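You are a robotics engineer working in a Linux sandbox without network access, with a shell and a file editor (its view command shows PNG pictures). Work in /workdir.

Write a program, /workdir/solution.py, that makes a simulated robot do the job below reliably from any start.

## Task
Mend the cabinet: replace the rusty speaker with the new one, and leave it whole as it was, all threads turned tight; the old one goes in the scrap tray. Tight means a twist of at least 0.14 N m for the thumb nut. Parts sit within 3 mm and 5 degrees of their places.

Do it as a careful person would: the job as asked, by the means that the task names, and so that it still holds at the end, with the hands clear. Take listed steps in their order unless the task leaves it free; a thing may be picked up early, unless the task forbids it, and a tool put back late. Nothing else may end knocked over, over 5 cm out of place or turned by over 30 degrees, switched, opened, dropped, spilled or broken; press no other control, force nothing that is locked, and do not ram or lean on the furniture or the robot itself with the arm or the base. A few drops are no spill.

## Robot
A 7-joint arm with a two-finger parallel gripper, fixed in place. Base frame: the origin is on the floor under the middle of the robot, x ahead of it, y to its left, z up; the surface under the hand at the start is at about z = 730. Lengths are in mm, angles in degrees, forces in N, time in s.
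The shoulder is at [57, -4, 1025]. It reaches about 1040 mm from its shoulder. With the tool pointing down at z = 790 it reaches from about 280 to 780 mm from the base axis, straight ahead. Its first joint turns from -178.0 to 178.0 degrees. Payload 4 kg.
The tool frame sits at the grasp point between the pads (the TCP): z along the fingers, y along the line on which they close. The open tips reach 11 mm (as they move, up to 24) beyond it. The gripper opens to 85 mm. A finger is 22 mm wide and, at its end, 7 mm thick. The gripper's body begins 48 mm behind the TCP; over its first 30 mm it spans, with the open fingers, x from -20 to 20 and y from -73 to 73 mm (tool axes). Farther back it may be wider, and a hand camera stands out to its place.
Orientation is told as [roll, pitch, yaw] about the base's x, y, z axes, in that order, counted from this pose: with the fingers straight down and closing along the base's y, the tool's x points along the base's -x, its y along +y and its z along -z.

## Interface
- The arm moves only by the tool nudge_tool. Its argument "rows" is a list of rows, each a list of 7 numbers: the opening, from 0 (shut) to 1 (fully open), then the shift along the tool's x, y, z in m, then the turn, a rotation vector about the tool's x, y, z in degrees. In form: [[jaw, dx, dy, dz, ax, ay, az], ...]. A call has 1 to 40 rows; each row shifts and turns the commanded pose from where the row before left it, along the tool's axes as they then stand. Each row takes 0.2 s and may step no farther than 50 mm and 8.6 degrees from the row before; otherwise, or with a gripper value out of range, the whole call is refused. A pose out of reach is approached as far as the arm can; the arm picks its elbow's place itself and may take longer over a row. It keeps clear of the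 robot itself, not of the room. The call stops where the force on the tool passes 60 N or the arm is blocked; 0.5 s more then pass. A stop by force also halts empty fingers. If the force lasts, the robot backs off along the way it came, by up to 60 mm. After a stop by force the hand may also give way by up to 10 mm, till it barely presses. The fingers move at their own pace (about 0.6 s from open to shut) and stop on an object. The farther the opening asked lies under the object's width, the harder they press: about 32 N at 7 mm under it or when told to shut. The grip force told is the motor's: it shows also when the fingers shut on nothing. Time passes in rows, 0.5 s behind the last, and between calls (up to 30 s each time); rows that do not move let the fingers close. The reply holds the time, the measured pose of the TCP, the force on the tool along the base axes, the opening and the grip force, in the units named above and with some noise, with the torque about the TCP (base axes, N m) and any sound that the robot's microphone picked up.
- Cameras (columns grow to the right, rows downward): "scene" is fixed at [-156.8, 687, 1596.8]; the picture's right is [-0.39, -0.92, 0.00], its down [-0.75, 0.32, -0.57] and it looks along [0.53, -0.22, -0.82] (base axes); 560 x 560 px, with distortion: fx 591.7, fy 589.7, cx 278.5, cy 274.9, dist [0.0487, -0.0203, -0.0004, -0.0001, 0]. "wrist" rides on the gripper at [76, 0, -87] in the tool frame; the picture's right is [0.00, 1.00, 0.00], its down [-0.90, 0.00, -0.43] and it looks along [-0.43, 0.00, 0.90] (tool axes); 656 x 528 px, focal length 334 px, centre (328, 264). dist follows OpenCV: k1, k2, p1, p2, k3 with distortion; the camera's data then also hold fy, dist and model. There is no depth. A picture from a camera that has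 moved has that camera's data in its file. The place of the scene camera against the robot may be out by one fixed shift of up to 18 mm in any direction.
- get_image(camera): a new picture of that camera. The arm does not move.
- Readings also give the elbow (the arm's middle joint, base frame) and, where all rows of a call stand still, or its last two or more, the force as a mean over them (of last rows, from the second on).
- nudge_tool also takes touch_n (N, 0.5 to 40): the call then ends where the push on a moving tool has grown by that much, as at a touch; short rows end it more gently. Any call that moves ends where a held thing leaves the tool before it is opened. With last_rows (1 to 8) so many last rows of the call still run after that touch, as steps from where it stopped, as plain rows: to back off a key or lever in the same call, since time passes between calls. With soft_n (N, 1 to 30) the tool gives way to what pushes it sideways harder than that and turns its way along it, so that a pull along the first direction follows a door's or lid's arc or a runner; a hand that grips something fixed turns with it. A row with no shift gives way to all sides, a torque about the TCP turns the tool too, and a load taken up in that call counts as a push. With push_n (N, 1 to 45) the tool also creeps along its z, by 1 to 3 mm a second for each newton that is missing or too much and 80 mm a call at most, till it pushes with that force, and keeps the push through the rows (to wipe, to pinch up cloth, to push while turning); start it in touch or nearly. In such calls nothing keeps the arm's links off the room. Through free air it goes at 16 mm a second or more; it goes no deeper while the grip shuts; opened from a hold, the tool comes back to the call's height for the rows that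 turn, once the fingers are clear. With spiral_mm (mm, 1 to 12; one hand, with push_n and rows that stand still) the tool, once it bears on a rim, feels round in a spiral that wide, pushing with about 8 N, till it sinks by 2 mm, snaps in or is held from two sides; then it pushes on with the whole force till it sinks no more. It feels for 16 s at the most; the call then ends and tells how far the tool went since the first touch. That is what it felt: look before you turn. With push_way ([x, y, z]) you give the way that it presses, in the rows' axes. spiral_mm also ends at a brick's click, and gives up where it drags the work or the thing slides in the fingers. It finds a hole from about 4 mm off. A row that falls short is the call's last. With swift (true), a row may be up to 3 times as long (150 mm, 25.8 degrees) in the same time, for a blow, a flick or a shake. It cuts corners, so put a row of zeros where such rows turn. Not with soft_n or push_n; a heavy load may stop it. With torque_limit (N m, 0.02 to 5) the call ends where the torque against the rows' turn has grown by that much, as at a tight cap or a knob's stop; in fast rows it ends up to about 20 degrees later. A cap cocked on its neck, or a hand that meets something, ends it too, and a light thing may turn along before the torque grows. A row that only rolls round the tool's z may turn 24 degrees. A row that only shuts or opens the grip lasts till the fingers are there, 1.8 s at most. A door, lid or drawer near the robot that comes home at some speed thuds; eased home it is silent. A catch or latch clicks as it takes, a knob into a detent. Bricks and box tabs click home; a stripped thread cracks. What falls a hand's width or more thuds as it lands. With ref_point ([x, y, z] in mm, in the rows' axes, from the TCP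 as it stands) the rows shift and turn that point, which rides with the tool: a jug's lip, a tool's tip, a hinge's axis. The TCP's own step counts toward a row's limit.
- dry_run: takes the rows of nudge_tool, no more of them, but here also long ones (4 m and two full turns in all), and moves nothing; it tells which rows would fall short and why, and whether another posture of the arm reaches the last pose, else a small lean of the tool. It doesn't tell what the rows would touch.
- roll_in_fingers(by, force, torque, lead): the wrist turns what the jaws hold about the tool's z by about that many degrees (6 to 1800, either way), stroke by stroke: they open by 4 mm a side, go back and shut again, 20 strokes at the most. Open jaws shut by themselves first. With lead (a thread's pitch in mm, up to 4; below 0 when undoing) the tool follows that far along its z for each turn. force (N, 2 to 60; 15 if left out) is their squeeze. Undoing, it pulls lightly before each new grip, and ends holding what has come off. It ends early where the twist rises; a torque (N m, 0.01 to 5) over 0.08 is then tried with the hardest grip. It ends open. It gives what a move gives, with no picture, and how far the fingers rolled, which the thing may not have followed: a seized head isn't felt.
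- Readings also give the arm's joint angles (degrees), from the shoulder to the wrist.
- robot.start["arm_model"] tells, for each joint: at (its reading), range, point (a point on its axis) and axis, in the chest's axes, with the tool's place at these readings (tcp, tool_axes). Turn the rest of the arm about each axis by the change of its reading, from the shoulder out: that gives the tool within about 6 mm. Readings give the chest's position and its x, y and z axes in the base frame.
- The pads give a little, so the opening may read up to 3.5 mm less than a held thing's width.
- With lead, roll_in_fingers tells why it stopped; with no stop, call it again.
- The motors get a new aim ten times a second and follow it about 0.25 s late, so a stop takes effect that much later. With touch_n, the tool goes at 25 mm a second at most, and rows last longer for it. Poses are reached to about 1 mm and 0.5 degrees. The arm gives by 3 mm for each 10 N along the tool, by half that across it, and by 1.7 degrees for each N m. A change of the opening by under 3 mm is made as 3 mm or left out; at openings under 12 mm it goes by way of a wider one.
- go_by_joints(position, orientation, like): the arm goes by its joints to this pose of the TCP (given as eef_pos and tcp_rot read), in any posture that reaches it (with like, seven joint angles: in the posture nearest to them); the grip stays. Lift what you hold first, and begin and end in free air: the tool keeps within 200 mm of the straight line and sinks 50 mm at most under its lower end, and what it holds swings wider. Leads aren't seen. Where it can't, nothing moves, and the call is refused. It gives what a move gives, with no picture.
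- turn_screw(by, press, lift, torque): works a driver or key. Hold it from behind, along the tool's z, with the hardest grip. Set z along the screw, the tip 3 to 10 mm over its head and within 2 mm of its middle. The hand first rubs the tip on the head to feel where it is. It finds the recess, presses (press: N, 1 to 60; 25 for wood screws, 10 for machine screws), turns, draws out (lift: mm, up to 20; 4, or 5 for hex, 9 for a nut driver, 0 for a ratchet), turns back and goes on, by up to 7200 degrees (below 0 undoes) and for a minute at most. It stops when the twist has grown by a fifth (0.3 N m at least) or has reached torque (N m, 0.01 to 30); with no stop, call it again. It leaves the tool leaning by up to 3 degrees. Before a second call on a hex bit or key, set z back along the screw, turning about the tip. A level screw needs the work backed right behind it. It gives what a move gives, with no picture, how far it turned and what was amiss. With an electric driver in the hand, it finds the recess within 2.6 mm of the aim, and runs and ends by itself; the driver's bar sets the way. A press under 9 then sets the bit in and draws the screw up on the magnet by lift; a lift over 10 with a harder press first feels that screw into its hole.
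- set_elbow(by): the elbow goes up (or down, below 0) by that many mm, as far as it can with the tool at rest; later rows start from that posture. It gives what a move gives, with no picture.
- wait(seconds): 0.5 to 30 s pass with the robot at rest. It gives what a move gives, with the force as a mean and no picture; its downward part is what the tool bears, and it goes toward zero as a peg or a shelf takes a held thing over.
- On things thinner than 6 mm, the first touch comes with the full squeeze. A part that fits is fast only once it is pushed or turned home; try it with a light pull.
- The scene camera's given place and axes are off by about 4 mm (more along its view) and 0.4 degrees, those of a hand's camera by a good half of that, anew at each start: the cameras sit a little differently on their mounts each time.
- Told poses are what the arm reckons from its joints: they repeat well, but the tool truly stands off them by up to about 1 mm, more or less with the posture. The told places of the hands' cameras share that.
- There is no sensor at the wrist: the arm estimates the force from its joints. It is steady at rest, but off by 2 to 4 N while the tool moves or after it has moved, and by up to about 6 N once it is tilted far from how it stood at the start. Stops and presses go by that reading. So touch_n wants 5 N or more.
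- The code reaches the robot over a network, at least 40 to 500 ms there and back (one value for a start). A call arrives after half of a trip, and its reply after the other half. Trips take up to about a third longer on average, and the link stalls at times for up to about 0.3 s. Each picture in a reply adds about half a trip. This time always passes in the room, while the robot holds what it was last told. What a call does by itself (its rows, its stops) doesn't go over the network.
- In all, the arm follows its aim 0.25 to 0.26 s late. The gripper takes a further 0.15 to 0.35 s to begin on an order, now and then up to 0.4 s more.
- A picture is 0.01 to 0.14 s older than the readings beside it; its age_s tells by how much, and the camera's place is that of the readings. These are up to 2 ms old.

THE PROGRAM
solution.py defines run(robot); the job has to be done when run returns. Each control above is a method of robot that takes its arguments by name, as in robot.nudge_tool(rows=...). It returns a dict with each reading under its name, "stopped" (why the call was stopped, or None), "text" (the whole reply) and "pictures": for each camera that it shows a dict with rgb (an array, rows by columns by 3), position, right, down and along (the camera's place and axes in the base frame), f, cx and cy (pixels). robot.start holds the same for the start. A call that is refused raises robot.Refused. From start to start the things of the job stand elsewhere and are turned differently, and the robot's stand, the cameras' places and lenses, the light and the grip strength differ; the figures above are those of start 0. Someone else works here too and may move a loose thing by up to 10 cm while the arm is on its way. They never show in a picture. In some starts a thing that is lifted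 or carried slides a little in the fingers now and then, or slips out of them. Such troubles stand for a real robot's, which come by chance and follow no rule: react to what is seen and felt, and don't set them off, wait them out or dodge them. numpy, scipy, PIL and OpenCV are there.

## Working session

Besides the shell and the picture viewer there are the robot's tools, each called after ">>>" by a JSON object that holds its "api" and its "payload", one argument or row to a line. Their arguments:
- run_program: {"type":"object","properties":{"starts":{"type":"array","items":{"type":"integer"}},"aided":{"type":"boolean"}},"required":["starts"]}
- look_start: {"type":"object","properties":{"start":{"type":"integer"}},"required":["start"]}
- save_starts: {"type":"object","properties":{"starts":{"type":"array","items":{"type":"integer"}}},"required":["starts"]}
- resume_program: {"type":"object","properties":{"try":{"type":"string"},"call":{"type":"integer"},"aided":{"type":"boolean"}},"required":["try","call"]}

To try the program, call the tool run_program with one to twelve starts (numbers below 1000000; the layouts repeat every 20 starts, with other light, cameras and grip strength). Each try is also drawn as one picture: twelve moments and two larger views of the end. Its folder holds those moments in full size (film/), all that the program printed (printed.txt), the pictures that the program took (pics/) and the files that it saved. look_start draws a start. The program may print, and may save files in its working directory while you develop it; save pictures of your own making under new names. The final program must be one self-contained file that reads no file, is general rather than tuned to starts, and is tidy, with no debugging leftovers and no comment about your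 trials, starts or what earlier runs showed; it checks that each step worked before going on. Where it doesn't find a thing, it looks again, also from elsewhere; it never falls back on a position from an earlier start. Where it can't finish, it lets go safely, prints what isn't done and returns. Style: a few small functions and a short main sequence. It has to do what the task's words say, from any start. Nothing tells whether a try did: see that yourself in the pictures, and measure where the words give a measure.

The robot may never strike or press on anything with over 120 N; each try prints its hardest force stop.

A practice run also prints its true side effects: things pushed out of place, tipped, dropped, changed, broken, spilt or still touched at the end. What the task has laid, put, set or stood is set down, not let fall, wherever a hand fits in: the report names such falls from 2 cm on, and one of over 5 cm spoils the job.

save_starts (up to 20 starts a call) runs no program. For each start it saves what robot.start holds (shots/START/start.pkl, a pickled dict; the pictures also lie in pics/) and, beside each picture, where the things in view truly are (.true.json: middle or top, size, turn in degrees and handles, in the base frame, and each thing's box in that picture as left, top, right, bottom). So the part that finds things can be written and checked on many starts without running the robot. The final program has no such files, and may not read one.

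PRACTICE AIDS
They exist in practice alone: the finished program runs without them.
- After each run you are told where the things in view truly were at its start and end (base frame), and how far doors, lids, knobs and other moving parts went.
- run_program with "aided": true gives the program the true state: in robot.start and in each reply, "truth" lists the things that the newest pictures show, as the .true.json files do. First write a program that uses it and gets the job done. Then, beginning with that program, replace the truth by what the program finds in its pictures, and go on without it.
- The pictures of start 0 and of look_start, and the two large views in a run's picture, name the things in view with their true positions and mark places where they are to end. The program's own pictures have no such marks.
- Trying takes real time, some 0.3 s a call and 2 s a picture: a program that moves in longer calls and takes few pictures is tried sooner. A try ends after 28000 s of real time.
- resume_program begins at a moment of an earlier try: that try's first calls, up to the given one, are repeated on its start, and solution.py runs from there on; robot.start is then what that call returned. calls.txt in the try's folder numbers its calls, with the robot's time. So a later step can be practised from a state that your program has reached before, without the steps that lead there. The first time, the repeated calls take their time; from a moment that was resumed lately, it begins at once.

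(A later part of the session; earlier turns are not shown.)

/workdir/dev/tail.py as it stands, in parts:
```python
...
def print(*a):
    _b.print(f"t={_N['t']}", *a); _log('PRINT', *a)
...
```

>>> {"api": "run_program", "payload": {
  "starts": [103,105,117,118,119,102,108,109],
  "aided": false
}}

```text
start 103: the program ran to its end; ended at 1465 s after 541 calls; force stops 0; side effects: none; picture: runs/022_start103/film.png
truly, at the start (base frame, mm): new speaker middle [197.0, 619.0, 768.0], turned -125.0 degrees; thumb nut middle [363.0, 519.0, 768.0], turned -45.0 degrees; thumb nut middle [448.0, 604.0, 768.0], turned -45.0 degrees; thumb nut middle [448.0, 434.0, 768.0], turned -45.0 degrees; thumb nut middle [533.0, 519.0, 768.0], turned -45.0 degrees; rusty speaker middle [448.0, 519.0, 784.0], turned -45.0 degrees; scrap tray top [626.0, 334.0, 743.0], turned 135.0 degrees
truly, at the end (base frame, mm): new speaker middle [445.0, 519.0, 784.0], turned -45.0 degrees; thumb nut middle [361.0, 519.0, 768.0], turned 6.0 degrees; thumb nut middle [446.0, 604.0, 768.0], turned 9.0 degrees; thumb nut middle [446.0, 434.0, 768.0], turned 8.0 degrees; thumb nut middle [531.0, 519.0, 768.0], turned 14.0 degrees; rusty speaker middle [625.0, 335.0, 772.0], turned -45.0 degrees; scrap tray top [625.0, 334.0, 743.0], turned 135.0 degrees; speaker cabinet front middle [446.0, 519.0, 759.0], turned -45.0 degrees; leaflet middle [681.0, 670.0, 863.0], turned -40.0 degrees; grey job board middle [419.0, 491.0, 734.0], turned -45.0 degrees; scrap tray middle [625.0, 334.0, 751.0], turned -45.0 degrees
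truly, parts that move: mailer front wall turns from 90 (shut) to 0 (open) degrees: 0 at the start, 0 to 0 on the way, 0 at the end; mailer left front ear turns from 90 (shut) to 0 (open) degrees: -0 at the start, -0 to -0 on the way, -0 at the end; mailer right front ear turns from 90 (shut) to 0 (open) degrees: -0 at the start, -0 to -0 on the way, -0 at the end
The new speaker is in, its nuts are tight, and the rusty one is in the tray.

start 105: the program ran to its end; ended at 1375 s after 594 calls; force stops 0; side effects: none; picture: runs/022_start105/film.png
truly, at the start (base frame, mm): new speaker middle [350.0, 657.0, 768.0], turned 133.0 degrees; thumb nut middle [399.0, 484.0, 768.0], turned -45.0 degrees; thumb nut middle [484.0, 569.0, 768.0], turned -45.0 degrees; thumb nut middle [484.0, 399.0, 768.0], turned -45.0 degrees; thumb nut middle [569.0, 484.0, 768.0], turned -45.0 degrees; rusty speaker middle [484.0, 484.0, 784.0], turned -45.0 degrees; scrap tray top [662.0, 298.0, 743.0], turned 135.0 degrees
truly, at the end (base frame, mm): new speaker middle [481.0, 482.0, 784.0], turned -45.0 degrees; thumb nut middle [397.0, 482.0, 768.0], turned -5.0 degrees; thumb nut middle [481.0, 567.0, 768.0], turned 3.0 degrees; thumb nut middle [482.0, 398.0, 768.0], turned 10.0 degrees; thumb nut middle [566.0, 483.0, 768.0], turned 14.0 degrees; rusty speaker middle [661.0, 298.0, 772.0], turned -45.0 degrees; scrap tray top [661.0, 298.0, 743.0], turned 135.0 degrees; speaker cabinet front middle [482.0, 483.0, 759.0], turned -45.0 degrees; grey job board middle [454.0, 455.0, 734.0], turned -45.0 degrees; scrap tray middle [661.0, 298.0, 751.0], turned -45.0 degrees; leaflet middle [817.0, 625.0, 863.0], turned -31.0 degrees
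The new speaker is in, its nuts are tight, and the rusty one is in the tray.

start 117: the program ran to its end; ended at 1346 s after 568 calls; force stops 0; side effects: none; picture: runs/022_start117/film.png
truly, at the start (base frame, mm): new speaker middle [235.0, 742.0, 768.0], turned -121.0 degrees; thumb nut middle [363.0, 519.0, 768.0], turned -45.0 degrees; thumb nut middle [448.0, 604.0, 768.0], turned -45.0 degrees; thumb nut middle [448.0, 434.0, 768.0], turned -45.0 degrees; thumb nut middle [533.0, 519.0, 768.0], turned -45.0 degrees; rusty speaker middle [448.0, 519.0, 784.0], turned -45.0 degrees; scrap tray top [626.0, 334.0, 743.0], turned 135.0 degrees; scrap tray middle [626.0, 334.0, 751.0], turned -45.0 degrees; grey job board middle [420.0, 491.0, 734.0], turned -45.0 degrees; speaker cabinet front middle [448.0, 519.0, 759.0], turned -45.0 degrees
truly, at the end (base frame, mm): new speaker middle [447.0, 516.0, 784.0], turned -45.0 degrees; thumb nut middle [363.0, 517.0, 768.0], turned 6.0 degrees; thumb nut middle [447.0, 602.0, 768.0], turned 9.0 degrees; thumb nut middle [447.0, 432.0, 768.0], turned 12.0 degrees; thumb nut middle [532.0, 517.0, 768.0], turned 16.0 degrees; rusty speaker middle [626.0, 332.0, 772.0], turned -45.0 degrees; scrap tray top [626.0, 332.0, 743.0], turned 135.0 degrees; speaker cabinet front middle [447.0, 517.0, 759.0], turned -45.0 degrees; grey job board middle [420.0, 489.0, 734.0], turned -45.0 degrees; leaflet middle [715.0, 704.0, 863.0], turned -38.0 degrees; scrap tray middle [626.0, 332.0, 751.0], turned -45.0 degrees
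The new speaker is in, its nuts are tight, and the rusty one is in the tray.

start 118: the program ran to its end; ended at 1509 s after 544 calls; force stops 0; side effects: none; picture: runs/022_start118/film.png
truly, at the start (base frame, mm): new speaker middle [356.0, 637.0, 768.0], turned -160.0 degrees; thumb nut middle [470.0, 413.0, 768.0], turned -45.0 degrees; thumb nut middle [554.0, 498.0, 768.0], turned -45.0 degrees; thumb nut middle [554.0, 328.0, 768.0], turned -45.0 degrees; thumb nut middle [639.0, 413.0, 768.0], turned -45.0 degrees; rusty speaker middle [554.0, 413.0, 784.0], turned -45.0 degrees; scrap tray top [733.0, 228.0, 743.0], turned 135.0 degrees
truly, at the end (base frame, mm): new speaker middle [553.0, 414.0, 784.0], turned -45.0 degrees; thumb nut middle [469.0, 415.0, 768.0], turned 27.0 degrees; thumb nut middle [554.0, 499.0, 768.0], turned 39.0 degrees; thumb nut middle [553.0, 330.0, 768.0], turned 29.0 degrees; thumb nut middle [638.0, 414.0, 768.0], turned 26.0 degrees; rusty speaker middle [733.0, 229.0, 772.0], turned -45.0 degrees; scrap tray top [732.0, 229.0, 743.0], turned 135.0 degrees; speaker cabinet front middle [554.0, 414.0, 759.0], turned -45.0 degrees; grey job board middle [526.0, 386.0, 734.0], turned -45.0 degrees; leaflet middle [785.0, 589.0, 863.0], turned -58.0 degrees; scrap tray middle [732.0, 229.0, 751.0], turned -45.0 degrees
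The new speaker is in, its nuts are tight, and the rusty one is in the tray.

start 119: the program ran to its end; ended at 1209 s after 520 calls; force stops 0; side effects: none; picture: runs/022_start119/film.png
truly, at the start (base frame, mm): new speaker middle [150.0, 475.0, 768.0], turned 94.0 degrees; thumb nut middle [328.0, 342.0, 768.0], turned -45.0 degrees; thumb nut middle [413.0, 427.0, 768.0], turned -45.0 degrees; thumb nut middle [413.0, 257.0, 768.0], turned -45.0 degrees; thumb nut middle [498.0, 342.0, 768.0], turned -45.0 degrees; rusty speaker middle [413.0, 342.0, 784.0], turned -45.0 degrees; scrap tray top [591.0, 157.0, 743.0], turned 135.0 degrees; speaker cabinet front middle [413.0, 342.0, 759.0], turned -45.0 degrees; grey job board middle [385.0, 314.0, 734.0], turned -45.0 degrees; leaflet middle [537.0, 617.0, 863.0], turned -52.0 degrees; scrap tray middle [591.0, 157.0, 751.0], turned -45.0 degrees
truly, at the end (base frame, mm): new speaker middle [412.0, 341.0, 784.0], turned -45.0 degrees; thumb nut middle [328.0, 341.0, 768.0], turned 15.0 degrees; thumb nut middle [413.0, 426.0, 768.0], turned 10.0 degrees; thumb nut middle [414.0, 256.0, 768.0], turned 25.0 degrees; thumb nut middle [498.0, 342.0, 768.0], turned 27.0 degrees; rusty speaker middle [592.0, 157.0, 772.0], turned -45.0 degrees; scrap tray top [591.0, 157.0, 743.0], turned 135.0 degrees; speaker cabinet front middle [413.0, 341.0, 759.0], turned -45.0 degrees; grey job board middle [385.0, 314.0, 734.0], turned -45.0 degrees; scrap tray middle [591.0, 157.0, 751.0], turned -45.0 degrees; leaflet middle [537.0, 617.0, 863.0], turned -52.0 degrees
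The new speaker is in, its nuts are tight, and the rusty one is in the tray.

start 102: the program ran to its end; ended at 1297 s after 570 calls; force stops 0; side effects: none; picture: runs/022_start102/film.png
truly, at the start (base frame, mm): new speaker middle [245.0, 598.0, 768.0], turned 178.0 degrees; thumb nut middle [363.0, 378.0, 768.0], turned -45.0 degrees; thumb nut middle [448.0, 462.0, 768.0], turned -45.0 degrees; thumb nut middle [448.0, 293.0, 768.0], turned -45.0 degrees; thumb nut middle [533.0, 378.0, 768.0], turned -45.0 degrees; rusty speaker middle [448.0, 378.0, 784.0], turned -45.0 degrees; scrap tray top [626.0, 192.0, 743.0], turned 135.0 degrees; grey job board middle [420.0, 349.0, 734.0], turned -45.0 degrees; speaker cabinet front middle [448.0, 378.0, 759.0], turned -45.0 degrees; scrap tray middle [626.0, 192.0, 751.0], turned -45.0 degrees
truly, at the end (base frame, mm): new speaker middle [449.0, 377.0, 784.0], turned -45.0 degrees; thumb nut middle [364.0, 378.0, 768.0], turned 5.0 degrees; thumb nut middle [449.0, 462.0, 768.0], turned 12.0 degrees; thumb nut middle [449.0, 293.0, 768.0], turned 22.0 degrees; thumb nut middle [534.0, 377.0, 768.0], turned 20.0 degrees; rusty speaker middle [627.0, 192.0, 772.0], turned -45.0 degrees; scrap tray top [627.0, 192.0, 743.0], turned 135.0 degrees; speaker cabinet front middle [449.0, 378.0, 759.0], turned -45.0 degrees; grey job board middle [421.0, 349.0, 734.0], turned -45.0 degrees; leaflet middle [686.0, 597.0, 863.0], turned -50.0 degrees; scrap tray middle [627.0, 192.0, 751.0], turned -45.0 degrees
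Trying again: the rusty speaker has slipped out of the fingers.
The new speaker is in, its nuts are tight, and the rusty one is in the tray.

start 108: the program ran to its end; ended at 1347 s after 507 calls; force stops 0; side effects: none; picture: runs/022_start108/film.png
truly, at the start (base frame, mm): new speaker middle [228.0, 552.0, 768.0], turned 28.0 degrees; thumb nut middle [399.0, 413.0, 768.0], turned -45.0 degrees; thumb nut middle [484.0, 498.0, 768.0], turned -45.0 degrees; thumb nut middle [484.0, 328.0, 768.0], turned -45.0 degrees; thumb nut middle [569.0, 413.0, 768.0], turned -45.0 degrees; rusty speaker middle [484.0, 413.0, 784.0], turned -45.0 degrees; scrap tray top [662.0, 228.0, 743.0], turned 135.0 degrees
truly, at the end (base frame, mm): new speaker middle [482.0, 414.0, 784.0], turned -45.0 degrees; thumb nut middle [398.0, 414.0, 768.0], turned 2.0 degrees; thumb nut middle [483.0, 499.0, 768.0], turned 10.0 degrees; thumb nut middle [483.0, 329.0, 768.0], turned 17.0 degrees; thumb nut middle [568.0, 414.0, 768.0], turned 21.0 degrees; rusty speaker middle [662.0, 230.0, 772.0], turned -45.0 degrees; scrap tray top [661.0, 229.0, 743.0], turned 135.0 degrees; speaker cabinet front middle [483.0, 414.0, 759.0], turned -45.0 degrees; grey job board middle [455.0, 386.0, 734.0], turned -45.0 degrees; leaflet middle [652.0, 656.0, 863.0], turned -56.0 degrees; scrap tray middle [661.0, 229.0, 751.0], turned -45.0 degrees
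The new speaker is in, its nuts are tight, and the rusty one is in the tray.

start 109: the program ran to its end; ended at 1282 s after 553 calls; force stops 0; side effects: none; picture: runs/022_start109/film.png
truly, at the start (base frame, mm): new speaker middle [264.0, 512.0, 768.0], turned 46.0 degrees; thumb nut middle [363.0, 378.0, 768.0], turned -45.0 degrees; thumb nut middle [448.0, 462.0, 768.0], turned -45.0 degrees; thumb nut middle [448.0, 293.0, 768.0], turned -45.0 degrees; thumb nut middle [533.0, 378.0, 768.0], turned -45.0 degrees; rusty speaker middle [448.0, 378.0, 784.0], turned -45.0 degrees; scrap tray top [626.0, 192.0, 743.0], turned 135.0 degrees; speaker cabinet front middle [448.0, 378.0, 759.0], turned -45.0 degrees; grey job board middle [420.0, 349.0, 734.0], turned -45.0 degrees; scrap tray middle [626.0, 192.0, 751.0], turned -45.0 degrees
truly, at the end (base frame, mm): new speaker middle [450.0, 378.0, 784.0], turned -45.0 degrees; thumb nut middle [366.0, 379.0, 768.0], turned 5.0 degrees; thumb nut middle [450.0, 464.0, 768.0], turned 8.0 degrees; thumb nut middle [451.0, 294.0, 768.0], turned 23.0 degrees; thumb nut middle [535.0, 379.0, 768.0], turned 23.0 degrees; rusty speaker middle [629.0, 193.0, 772.0], turned -45.0 degrees; scrap tray top [628.0, 193.0, 743.0], turned 135.0 degrees; speaker cabinet front middle [451.0, 379.0, 759.0], turned -45.0 degrees; grey job board middle [422.0, 350.0, 734.0], turned -45.0 degrees; scrap tray middle [628.0, 193.0, 751.0], turned -45.0 degrees; leaflet middle [688.0, 606.0, 863.0], turned -43.0 degrees
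The new speaker is in, its nuts are tight, and the rusty one is in the tray.
```

```bash
cd /workdir; ls runs | grep -E '^(017|018|019|022)' | tr '\n' ' '; echo; ls runs/022_start118; cat dev/h4.py; tail -30 runs/022_start118/calls.txt | cut -c1-260
```

```text
017_start20 017_start21 017_start24 017_start26 017_start27 017_start30 017_start31 017_start38 018_start24 018_start31 019_start20 019_start24 019_start31 022_start102 022_start103 022_start105 022_start108 022_start109 022_start117 022_start118 022_start119 
calls.txt
film
film.png
pics
printed.txt
solution.py


def _yaw(arm):
    t = arm.robot.get_image(camera='wrist')['truth']
    return min((q for q in t if q['name'] == 'thumb nut' and 'centre' in q), key=lambda q: apart(q['centre'], arm.pose))['yaw']


def _mean(arm, n=12):
    return np.mean([arm.robot.nudge_tool(rows=np.array(arm.roll(0)).tolist())['ft_torque'][2] for _ in range(n)])


def _run(robot):
    arm = Arm(robot); cabinet = survey(arm); attempt(arm, calibrate, cabinet)
    seat, raised = over_nut(arm, cabinet, CORNERS[0]); grip_round(arm, seat)
    out = []
    for torque in (0.04, 0.07, 0.1, 0.14, 0.18, 0.23, 0.28, 0.35, 0.1, 0.14, 0.18, 0.23, 0.28, 0.5):
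        arm.send(arm.jaws(32) + arm.roll(facing(seat) - 60 - arm.aim[3]))
        arm.send(arm.line(at(*seat[:2], seat[2] + SEAT_GRIP, arm.aim[3])) + arm.jaws(0) + arm.roll(100), free=False)
        y0 = _yaw(arm)
        arm.send(arm.jaws(32))
        r = arm.robot.roll_in_fingers(by=240, lead=PITCH, force=15, torque=torque); arm.read(r)
        out.append(f"{torque}:{y0:.0f}>{_yaw(arm):.0f}{'' if 'torque asked' in (arm.stopped or '') else '(' + str(arm.stopped)[:60] + ')'}")
    print(*out)
    release(arm)
515 1426.5 s nudge_tool
516 1428.5 s nudge_tool
517 1429.6 s nudge_tool
518 1447.0 s roll_in_fingers
519 1449.6 s nudge_tool
520 1450.7 s nudge_tool
521 1455.1 s nudge_tool
522 1456.2 s nudge_tool
523 1456.7 s get_image
524 1458.6 s nudge_tool
525 1459.8 s nudge_tool
526 1461.8 s nudge_tool
527 1463.0 s nudge_tool
528 1463.4 s get_image
529 1465.0 s nudge_tool
530 1466.1 s nudge_tool
531 1467.2 s nudge_tool
532 1468.4 s nudge_tool
533 1469.5 s nudge_tool
534 1470.7 s nudge_tool
535 1472.7 s nudge_tool
536 1473.8 s nudge_tool
537 1499.2 s roll_in_fingers
538 1501.2 s nudge_tool
539 1502.3 s nudge_tool
540 1503.4 s nudge_tool
541 1504.7 s nudge_tool
542 1505.2 s get_image
543 1507.1 s nudge_tool
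544 1508.8 s nudge_tool
```

View /workdir/runs/022_start102/film.png

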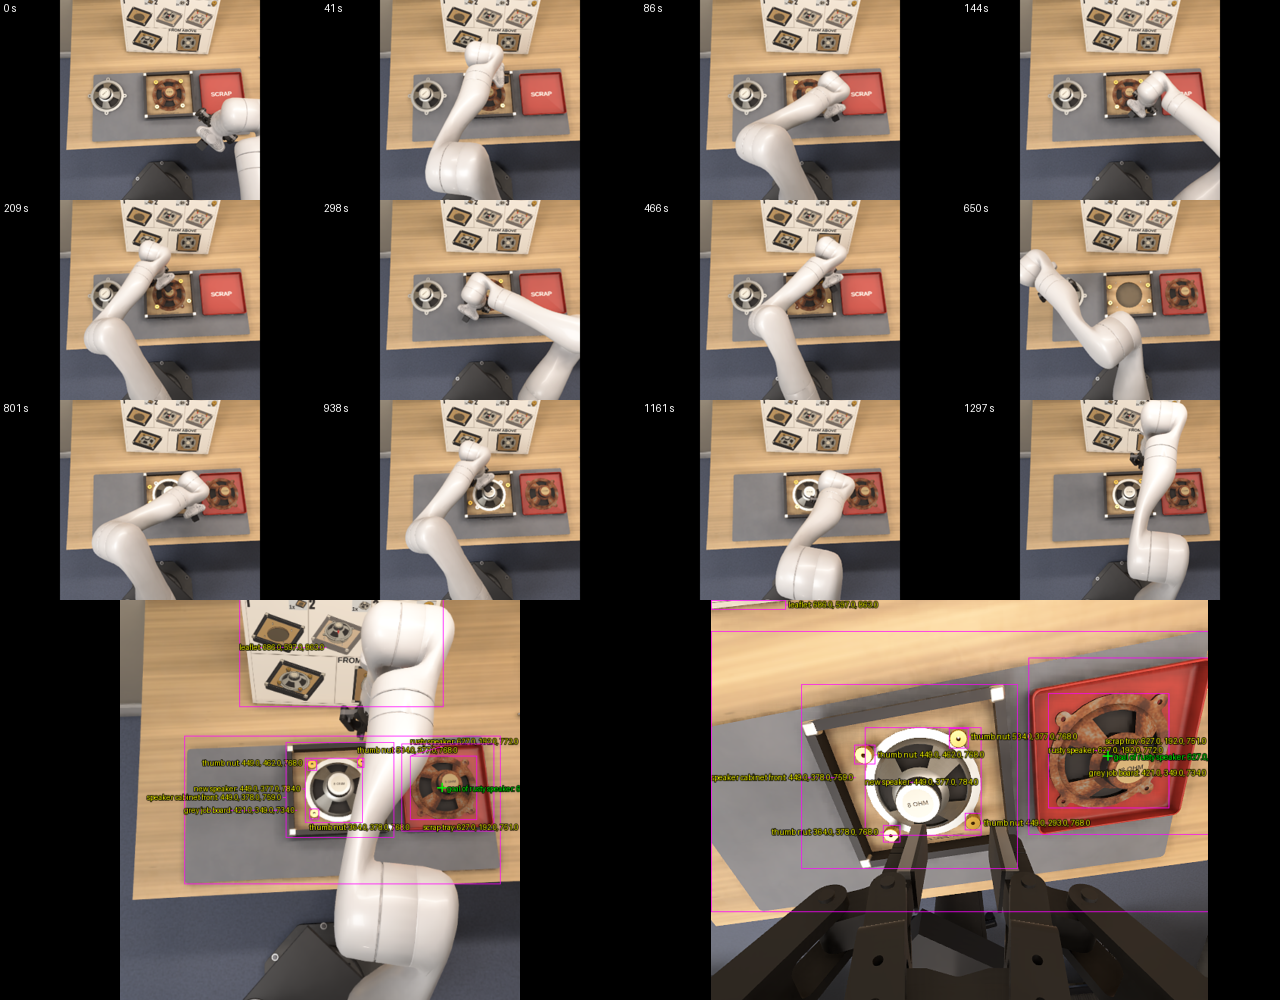

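```bash
cd /workdir; for r in runs/018* runs/019*; do echo $r; cut -c1-600 $r/printed.txt; done; for r in runs/017_start38 runs/017_start24 runs/017_start31; do echo $r; grep -E 'PIC.*(tighten|parked_nut)' $r/dbg.txt | python3 -c "
import sys,re,ast
for l in sys.stdin:
    h,t=l.split(' [',1); t=ast.literal_eval('['+t)
    print(h.split()[0],h.split()[-1][:28],[(tuple(round(v) for v in x[1]),x[2]) for x in t if x[0]=='thumb'])
" | cut -c1-220; done
```

```text
runs/018_start24
t=64.7 way 1 shut False g 0.1 -0.12 0.00 -0.07 -0.06
t=81.0 way 1 shut True g 31.9 -0.14 -0.13[-40] -0.11 -0.17 -0.05[-32] -0.11 -0.05 -0.14[-25] -0.02 -0.10 -0.07[-18] -0.14 -0.15 0.01[-10]
t=155.6 way -1 shut False g 0.1 0.09 -0.02 -0.11 -0.13
t=172.3 way -1 shut True g 31.3 -0.06 0.07[-68] 0.12 -0.02 -0.01[-69] 0.14 0.11 0.16[-72] 0.33 0.08 0.19[-75] 0.14 0.14 0.14[-76]
t=196.3 way 1 shut False g 0.0 0.05 -0.03 -0.01 -0.01
t=212.6 way 1 shut True g 32.3 -0.09 -0.03[-40] -0.08 -0.06 -0.12[-33] 0.01 -0.08 -0.13[-25] -0.08 -0.18 -0.14[-18] -0.25 -0.10 -0.05[-10]
t=291.3 way 1 shut False g 0.0 -0.10 -0.12 0.01 -0.05
t=307.8 way 1 shut True g 31.8 -0.16 -0.19[-66] -0.03 -0.12 -0.23[-65] -0.17 -0.15 -0.19[-64] -0.16 -0.24 -0.23[-56] -0.07 -0.04 -0.10[-49]
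runs/018_start31
t=66.9 way 1 shut False g 0.1 -0.15 -0.10 -0.09 -0.11
t=83.5 way 1 shut True g 44.0 -0.20 -0.14[-41] -0.13 -0.18 -0.22[-33] -0.16 -0.08 -0.14[-26] -0.05 -0.06 -0.05[-19] -0.03 -0.08 -0.04[-12]
t=164.2 way -1 shut False g 0.1 -0.04 -0.21 -0.22 -0.21
t=180.8 way -1 shut True g 43.7 0.11 0.22[-74] 0.25 0.17 0.08[-78] -0.10 0.04 0.04[-79] 0.07 0.08 0.03[-79] -0.03 -0.21 -0.13[-79]
t=203.1 way 1 shut False g 0.1 -0.03 -0.06 -0.18 -0.12
t=220.2 way 1 shut True g 43.4 -0.11 -0.16[-40] -0.09 -0.08 0.01[-32] 0.03 -0.18 -0.12[-25] -0.19 -0.13 -0.01[-17] -0.04 -0.09 -0.01[-10]
t=303.9 way 1 shut False g 0.0 0.05 -0.02 -0.19 -0.16
t=320.6 way 1 shut True g 43.3 -0.05 -0.04[-66] -0.11 -0.06 0.00[-59] -0.11 -0.13 -0.03[-52] -0.10 -0.03 0.06[-44] -0.08 -0.05 -0.08[-37]
runs/019_start20
t=363.7 0.04:55>-42 0.07:58>-47 0.1:53>-52 0.14:47>-71 0.18:28>-59 0.23:40>-69 0.28:32>-74 0.35:9>-80 0.1:7>-52 0.14:48>-65 0.18:36>-60 0.23:40>-68 0.28:33>-74 0.5:8>-81(it turns too hard, or the strokes slip, at about 0.45 N m)
runs/019_start24
t=395.7 0.04:54>-38 0.07:60>-45 0.1:55>-53 0.14:48>-59 0.18:41>-61 0.23:39>-69 0.28:25>-72 0.35:24>-79(None) 0.1:20>-49 0.14:51>-57 0.18:43>-60 0.23:40>-64 0.28:25>-77 0.5:22>-79(None)
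runs/019_start31
t=410.3 0.04:55>-37 0.07:65>-45 0.1:56>-53 0.14:42>-62 0.18:38>-66 0.23:36>-67 0.28:34>-73 0.35:9>-83(None) 0.1:6>-58 0.14:40>-60 0.18:40>-63 0.23:37>-71 0.28:30>-74 0.5:9>-82(None)
runs/017_start38
#70 remove_nut/parked_nut/look [((469, 413, 768), -45.0), ((554, 498, 768), -45.0), ((592, 320, 764), 60.0), ((639, 413, 768), -45.0)]
#113 remove_nut/parked_nut/look [((469, 413, 768), -45.0), ((516, 506, 764), 44.0), ((592, 320, 764), 60.0), ((639, 413, 768), -45.0)]
#158 remove_nut/parked_nut/look [((461, 450, 764), 42.0), ((516, 506, 764), 44.0), ((592, 320, 764), 60.0), ((638, 413, 768), -45.0)]
#199 remove_nut/parked_nut/look [((461, 450, 764), 42.0), ((515, 505, 764), 44.0), ((591, 320, 764), 60.0), ((646, 375, 764), 54.0)]
#278 refit_nut/parked_nut/look [((461, 450, 764), 42.0), ((515, 505, 764), 44.0), ((591, 320, 764), 60.0), ((646, 375, 764), 54.0)]
#339 refit_nut/parked_nut/look [((461, 450, 764), 42.0), ((515, 505, 764), 44.0), ((553, 328, 769), -152.0), ((646, 375, 764), 54.0)]
#392 refit_nut/parked_nut/look [((460, 450, 764), 42.0), ((553, 497, 769), -170.0), ((553, 328, 769), -152.0), ((646, 375, 764), 54.0)]
#442 refit_nut/parked_nut/look [((468, 412, 769), -170.0), ((553, 497, 769), -170.0), ((553, 328, 769), -152.0), ((646, 375, 764), 54.0)]
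#488 tighten/over_nut/look [((468, 412, 769), -170.0), ((553, 497, 769), -170.0), ((553, 328, 769), -152.0), ((638, 412, 769), -159.0)]
#499 tighten/over_nut/look [((468, 412, 769), -170.0), ((553, 497, 769), -170.0), ((553, 328, 768), 31.0), ((637, 412, 769), -159.0)]
#504 tighten/over_nut/look [((468, 412, 769), -170.0), ((553, 497, 769), -170.0), ((553, 328, 768), 31.0), ((637, 412, 769), -159.0)]
#519 tighten/over_nut/look [((468, 412, 769), -170.0), ((553, 497, 768), 29.0), ((553, 328, 768), 31.0), ((637, 412, 769), -159.0)]
#524 tighten/over_nut/look [((468, 412, 769), -170.0), ((553, 497, 768), 29.0), ((553, 328, 768), 31.0), ((637, 412, 769), -159.0)]
#533 tighten/over_nut/look [((468, 412, 768), 21.0), ((553, 497, 768), 29.0), ((553, 328, 768), 32.0), ((637, 412, 769), -159.0)]
#538 tighten/over_nut/look [((468, 412, 768), 21.0), ((553, 497, 768), 29.0), ((553, 328, 768), 32.0), ((637, 412, 769), -159.0)]
#547 tighten/over_nut/look [((468, 412, 768), 21.0), ((553, 497, 768), 29.0), ((553, 328, 768), 32.0), ((637, 412, 768), 21.0)]
runs/017_start24
#68 remove_nut/parked_nut/look [((434, 377, 768), -45.0), ((519, 462, 768), -45.0), ((557, 284, 764), 63.0), ((604, 377, 768), -45.0)]
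#109 remove_nut/parked_nut/look [((434, 377, 768), -45.0), ((482, 469, 764), 47.0), ((557, 284, 764), 64.0), ((604, 377, 768), -45.0)]
#148 remove_nut/parked_nut/look [((427, 414, 764), 50.0), ((482, 469, 764), 47.0), ((557, 284, 764), 64.0), ((604, 377, 768), -45.0)]
#190 remove_nut/parked_nut/look [((427, 414, 764), 50.0), ((482, 469, 764), 47.0), ((557, 283, 764), 64.0), ((611, 338, 764), 59.0)]
#268 refit_nut/parked_nut/look [((427, 414, 764), 50.0), ((482, 469, 764), 47.0), ((557, 283, 764), 64.0), ((611, 338, 764), 59.0)]
#322 refit_nut/parked_nut/look [((427, 414, 764), 50.0), ((482, 469, 764), 47.0), ((519, 291, 769), -150.0), ((611, 338, 764), 58.0)]
#373 refit_nut/parked_nut/look [((426, 413, 764), 50.0), ((518, 461, 769), -166.0), ((519, 291, 769), -150.0), ((611, 338, 764), 59.0)]
#413 refit_nut/parked_nut/look [((434, 376, 769), -164.0), ((518, 461, 769), -166.0), ((519, 291, 769), -150.0), ((611, 338, 764), 59.0)]
#453 tighten/over_nut/look [((434, 376, 769), -164.0), ((518, 461, 769), -166.0), ((519, 291, 769), -150.0), ((603, 376, 769), -153.0)]
#463 tighten/over_nut/look [((434, 376, 769), -164.0), ((518, 461, 769), -166.0), ((519, 291, 768), 38.0), ((603, 376, 769), -153.0)]
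#468 tighten/over_nut/look [((434, 376, 769), -164.0), ((518, 461, 769), -166.0), ((519, 291, 768), 38.0), ((603, 376, 769), -153.0)]
#478 tighten/over_nut/look [((434, 376, 769), -164.0), ((518, 461, 768), 25.0), ((519, 291, 768), 39.0), ((603, 376, 769), -153.0)]
#483 tighten/over_nut/look [((434, 376, 769), -164.0), ((518, 461, 768), 25.0), ((519, 291, 768), 39.0), ((603, 376, 769), -153.0)]
#499 tighten/over_nut/look [((434, 375, 768), 22.0), ((518, 461, 768), 25.0), ((519, 291, 768), 39.0), ((603, 376, 769), -153.0)]
#504 tighten/over_nut/look [((434, 375, 768), 22.0), ((518, 461, 768), 25.0), ((519, 291, 768), 39.0), ((603, 376, 769), -153.0)]
#514 tighten/over_nut/look [((434, 375, 768), 22.0), ((518, 461, 768), 25.0), ((519, 291, 768), 39.0), ((603, 376, 768), 35.0)]
runs/017_start31
#77 remove_nut/parked_nut/look [((328, 483, 768), -45.0), ((413, 568, 768), -45.0), ((452, 389, 764), 20.0), ((498, 483, 768), -45.0)]
#117 remove_nut/parked_nut/look [((328, 483, 768), -45.0), ((376, 575, 764), 28.0), ((452, 389, 764), 20.0), ((498, 483, 768), -45.0)]
#163 remove_nut/parked_nut/look [((321, 519, 764), 20.0), ((376, 575, 764), 28.0), ((452, 389, 764), 20.0), ((498, 483, 768), -45.0)]
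#202 remove_nut/parked_nut/look [((321, 519, 764), 20.0), ((376, 574, 764), 28.0), ((452, 388, 764), 20.0), ((506, 444, 764), 32.0)]
#271 refit_nut/parked_nut/look [((321, 519, 764), 20.0), ((376, 574, 764), 28.0), ((452, 388, 764), 20.0), ((506, 444, 764), 32.0)]
#323 refit_nut/parked_nut/look [((321, 519, 764), 20.0), ((377, 574, 764), 28.0), ((413, 397, 769), -177.0), ((506, 444, 764), 32.0)]
#368 refit_nut/parked_nut/look [((322, 519, 764), 20.0), ((414, 567, 769), 180.0), ((413, 397, 769), -177.0), ((507, 443, 764), 32.0)]
#426 refit_nut/parked_nut/look [((329, 482, 769), 177.0), ((414, 567, 769), 180.0), ((413, 397, 769), -177.0), ((507, 443, 764), 32.0)]
#467 tighten/over_nut/look [((329, 482, 769), 177.0), ((414, 567, 769), 180.0), ((414, 397, 769), -177.0), ((499, 482, 769), -176.0)]
#480 tighten/over_nut/look [((329, 482, 769), 177.0), ((414, 566, 769), 180.0), ((414, 397, 768), -8.0), ((499, 482, 769), -176.0)]
#485 tighten/over_nut/look [((329, 482, 769), 177.0), ((414, 566, 769), 180.0), ((414, 397, 768), -8.0), ((499, 482, 769), -176.0)]
#495 tighten/over_nut/look [((329, 482, 769), 177.0), ((414, 566, 768), 11.0), ((414, 397, 768), -8.0), ((499, 482, 769), -176.0)]
#500 tighten/over_nut/look [((329, 482, 769), 177.0), ((414, 566, 768), 11.0), ((414, 397, 768), -8.0), ((499, 482, 769), -176.0)]
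#510 tighten/over_nut/look [((329, 482, 768), -9.0), ((414, 567, 768), 11.0), ((414, 397, 768), -8.0), ((498, 482, 769), -176.0)]
#515 tighten/over_nut/look [((329, 482, 768), -9.0), ((414, 567, 768), 11.0), ((414, 397, 768), -8.0), ((498, 482, 769), -176.0)]
#524 tighten/over_nut/look [((329, 482, 768), -9.0), ((414, 567, 768), 11.0), ((414, 397, 768), -8.0), ((498, 482, 768), 4.0)]
```

```bash
cd /workdir; grep -E 'tighten n=0' runs/017_start38/dbg.txt runs/017_start24/dbg.txt | cut -c1-520
```

```text
runs/017_start38/dbg.txt:#494 [2481] t=1173.2 tighten n=0 p=[553.3, 326.7, 790.7] r=[0.0, 0.0, 75.8] F=[-0.4, 1.1, 0.6] Mz=-0.06 w=33.6 g=0.0 j=[56, 59, 47, 74, -44, 65, -110] fingers rolled: 151.0 strokes: 3 stopped: the twist at the wrist rose to the torque asked for
runs/017_start38/dbg.txt:#514 [2557] t=1219.8 tighten n=0 p=[552.9, 496.8, 790.4] r=[0.0, -0.4, -135.8] F=[-0.1, 0.1, 0.6] Mz=-0.18 w=33.6 g=0.0 j=[48, 70, 10, 33, -10, 78, 2] fingers rolled: 172.0 strokes: 4 stopped: the twist at the wrist rose to the torque asked for
runs/017_start38/dbg.txt:#528 [2621] t=1250.0 tighten n=0 p=[468.4, 412.7, 791.5] r=[-0.2, -0.2, 96.1] F=[0.4, 0.6, -0.2] Mz=-0.17 w=32.5 g=0.1 j=[63, 55, 35, 77, -33, 59, -106] fingers rolled: 162.0 strokes: 3 stopped: the twist at the wrist rose to the torque asked for
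runs/017_start38/dbg.txt:#542 [2681] t=1290.9 tighten n=0 p=[638.3, 412.1, 789.3] r=[0.0, 0.0, -145.4] F=[0.3, -0.5, 1.3] Mz=-0.18 w=32.5 g=0.1 j=[36, 72, 4, 28, -4, 80, 0] fingers rolled: 173.0 strokes: 4 stopped: the twist at the wrist rose to the torque asked for
runs/017_start24/dbg.txt:#458 [2507] t=1175.6 tighten n=0 p=[518.4, 291.1, 791.0] r=[-0.1, 0.3, 83.3] F=[1.4, -0.2, -0.4] Mz=-0.05 w=33.7 g=0.0 j=[59, 56, 50, 86, -46, 60, -95] fingers rolled: 164.0 strokes: 3 stopped: the twist at the wrist rose to the torque asked for
runs/017_start24/dbg.txt:#473 [2569] t=1210.9 tighten n=0 p=[517.8, 461.1, 790.9] r=[-0.4, -0.4, 100.2] F=[-1.4, -2.9, 1.7] Mz=0.03 w=33.7 g=0.0 j=[59, 63, 36, 57, -34, 69, -107] fingers rolled: 144.0 strokes: 3 stopped: the twist at the wrist rose to the torque asked for
runs/017_start24/dbg.txt:#494 [2630] t=1252.3 tighten n=0 p=[433.4, 375.7, 791.0] r=[0.1, 0.1, 94.6] F=[-2.0, -1.4, 0.2] Mz=-0.01 w=33.7 g=0.1 j=[68, 51, 40, 89, -37, 54, -101] fingers rolled: 164.0 strokes: 3 stopped: the twist at the wrist rose to the torque asked for
runs/017_start24/dbg.txt:#509 [2678] t=1288.9 tighten n=0 p=[603.0, 375.9, 790.0] r=[0.0, -0.1, 99.9] F=[1.2, -1.6, 1.2] Mz=-0.13 w=32.8 g=0.0 j=[45, 64, 30, 52, -28, 70, -101] fingers rolled: 135.0 strokes: 3 stopped: the twist at the wrist rose to the torque asked for
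```

```bash
cd /workdir; ls runs/022_start109/film; grep -E 'PIC' runs/017_start24/dbg.txt | python3 -c "
import sys,re,ast
last=None
for l in sys.stdin:
    h,t=l.split(' [',1); t=ast.literal_eval('['+t)
    c=[x[1] for x in t if x[0]=='speak']
    if c and c[0]!=last: print(h.split()[0],h.split()[-1][:36],c[0]); last=c[0]
" | head -40
```

```text
00_0s.png
01_41s.png
02_87s.png
03_134s.png
04_190s.png
05_310s.png
06_424s.png
07_658s.png
08_772s.png
09_908s.png
10_1124s.png
11_1282s.png
#3 survey/scout/look [519.0, 378.0, 759.0]
#68 remove_nut/parked_nut/look [519.0, 377.0, 759.0]
#322 refit_nut/parked_nut/look [519.0, 376.0, 759.0]
#373 refit_nut/parked_nut/look [518.0, 376.0, 759.0]
#413 refit_nut/parked_nut/look [519.0, 376.0, 759.0]
```

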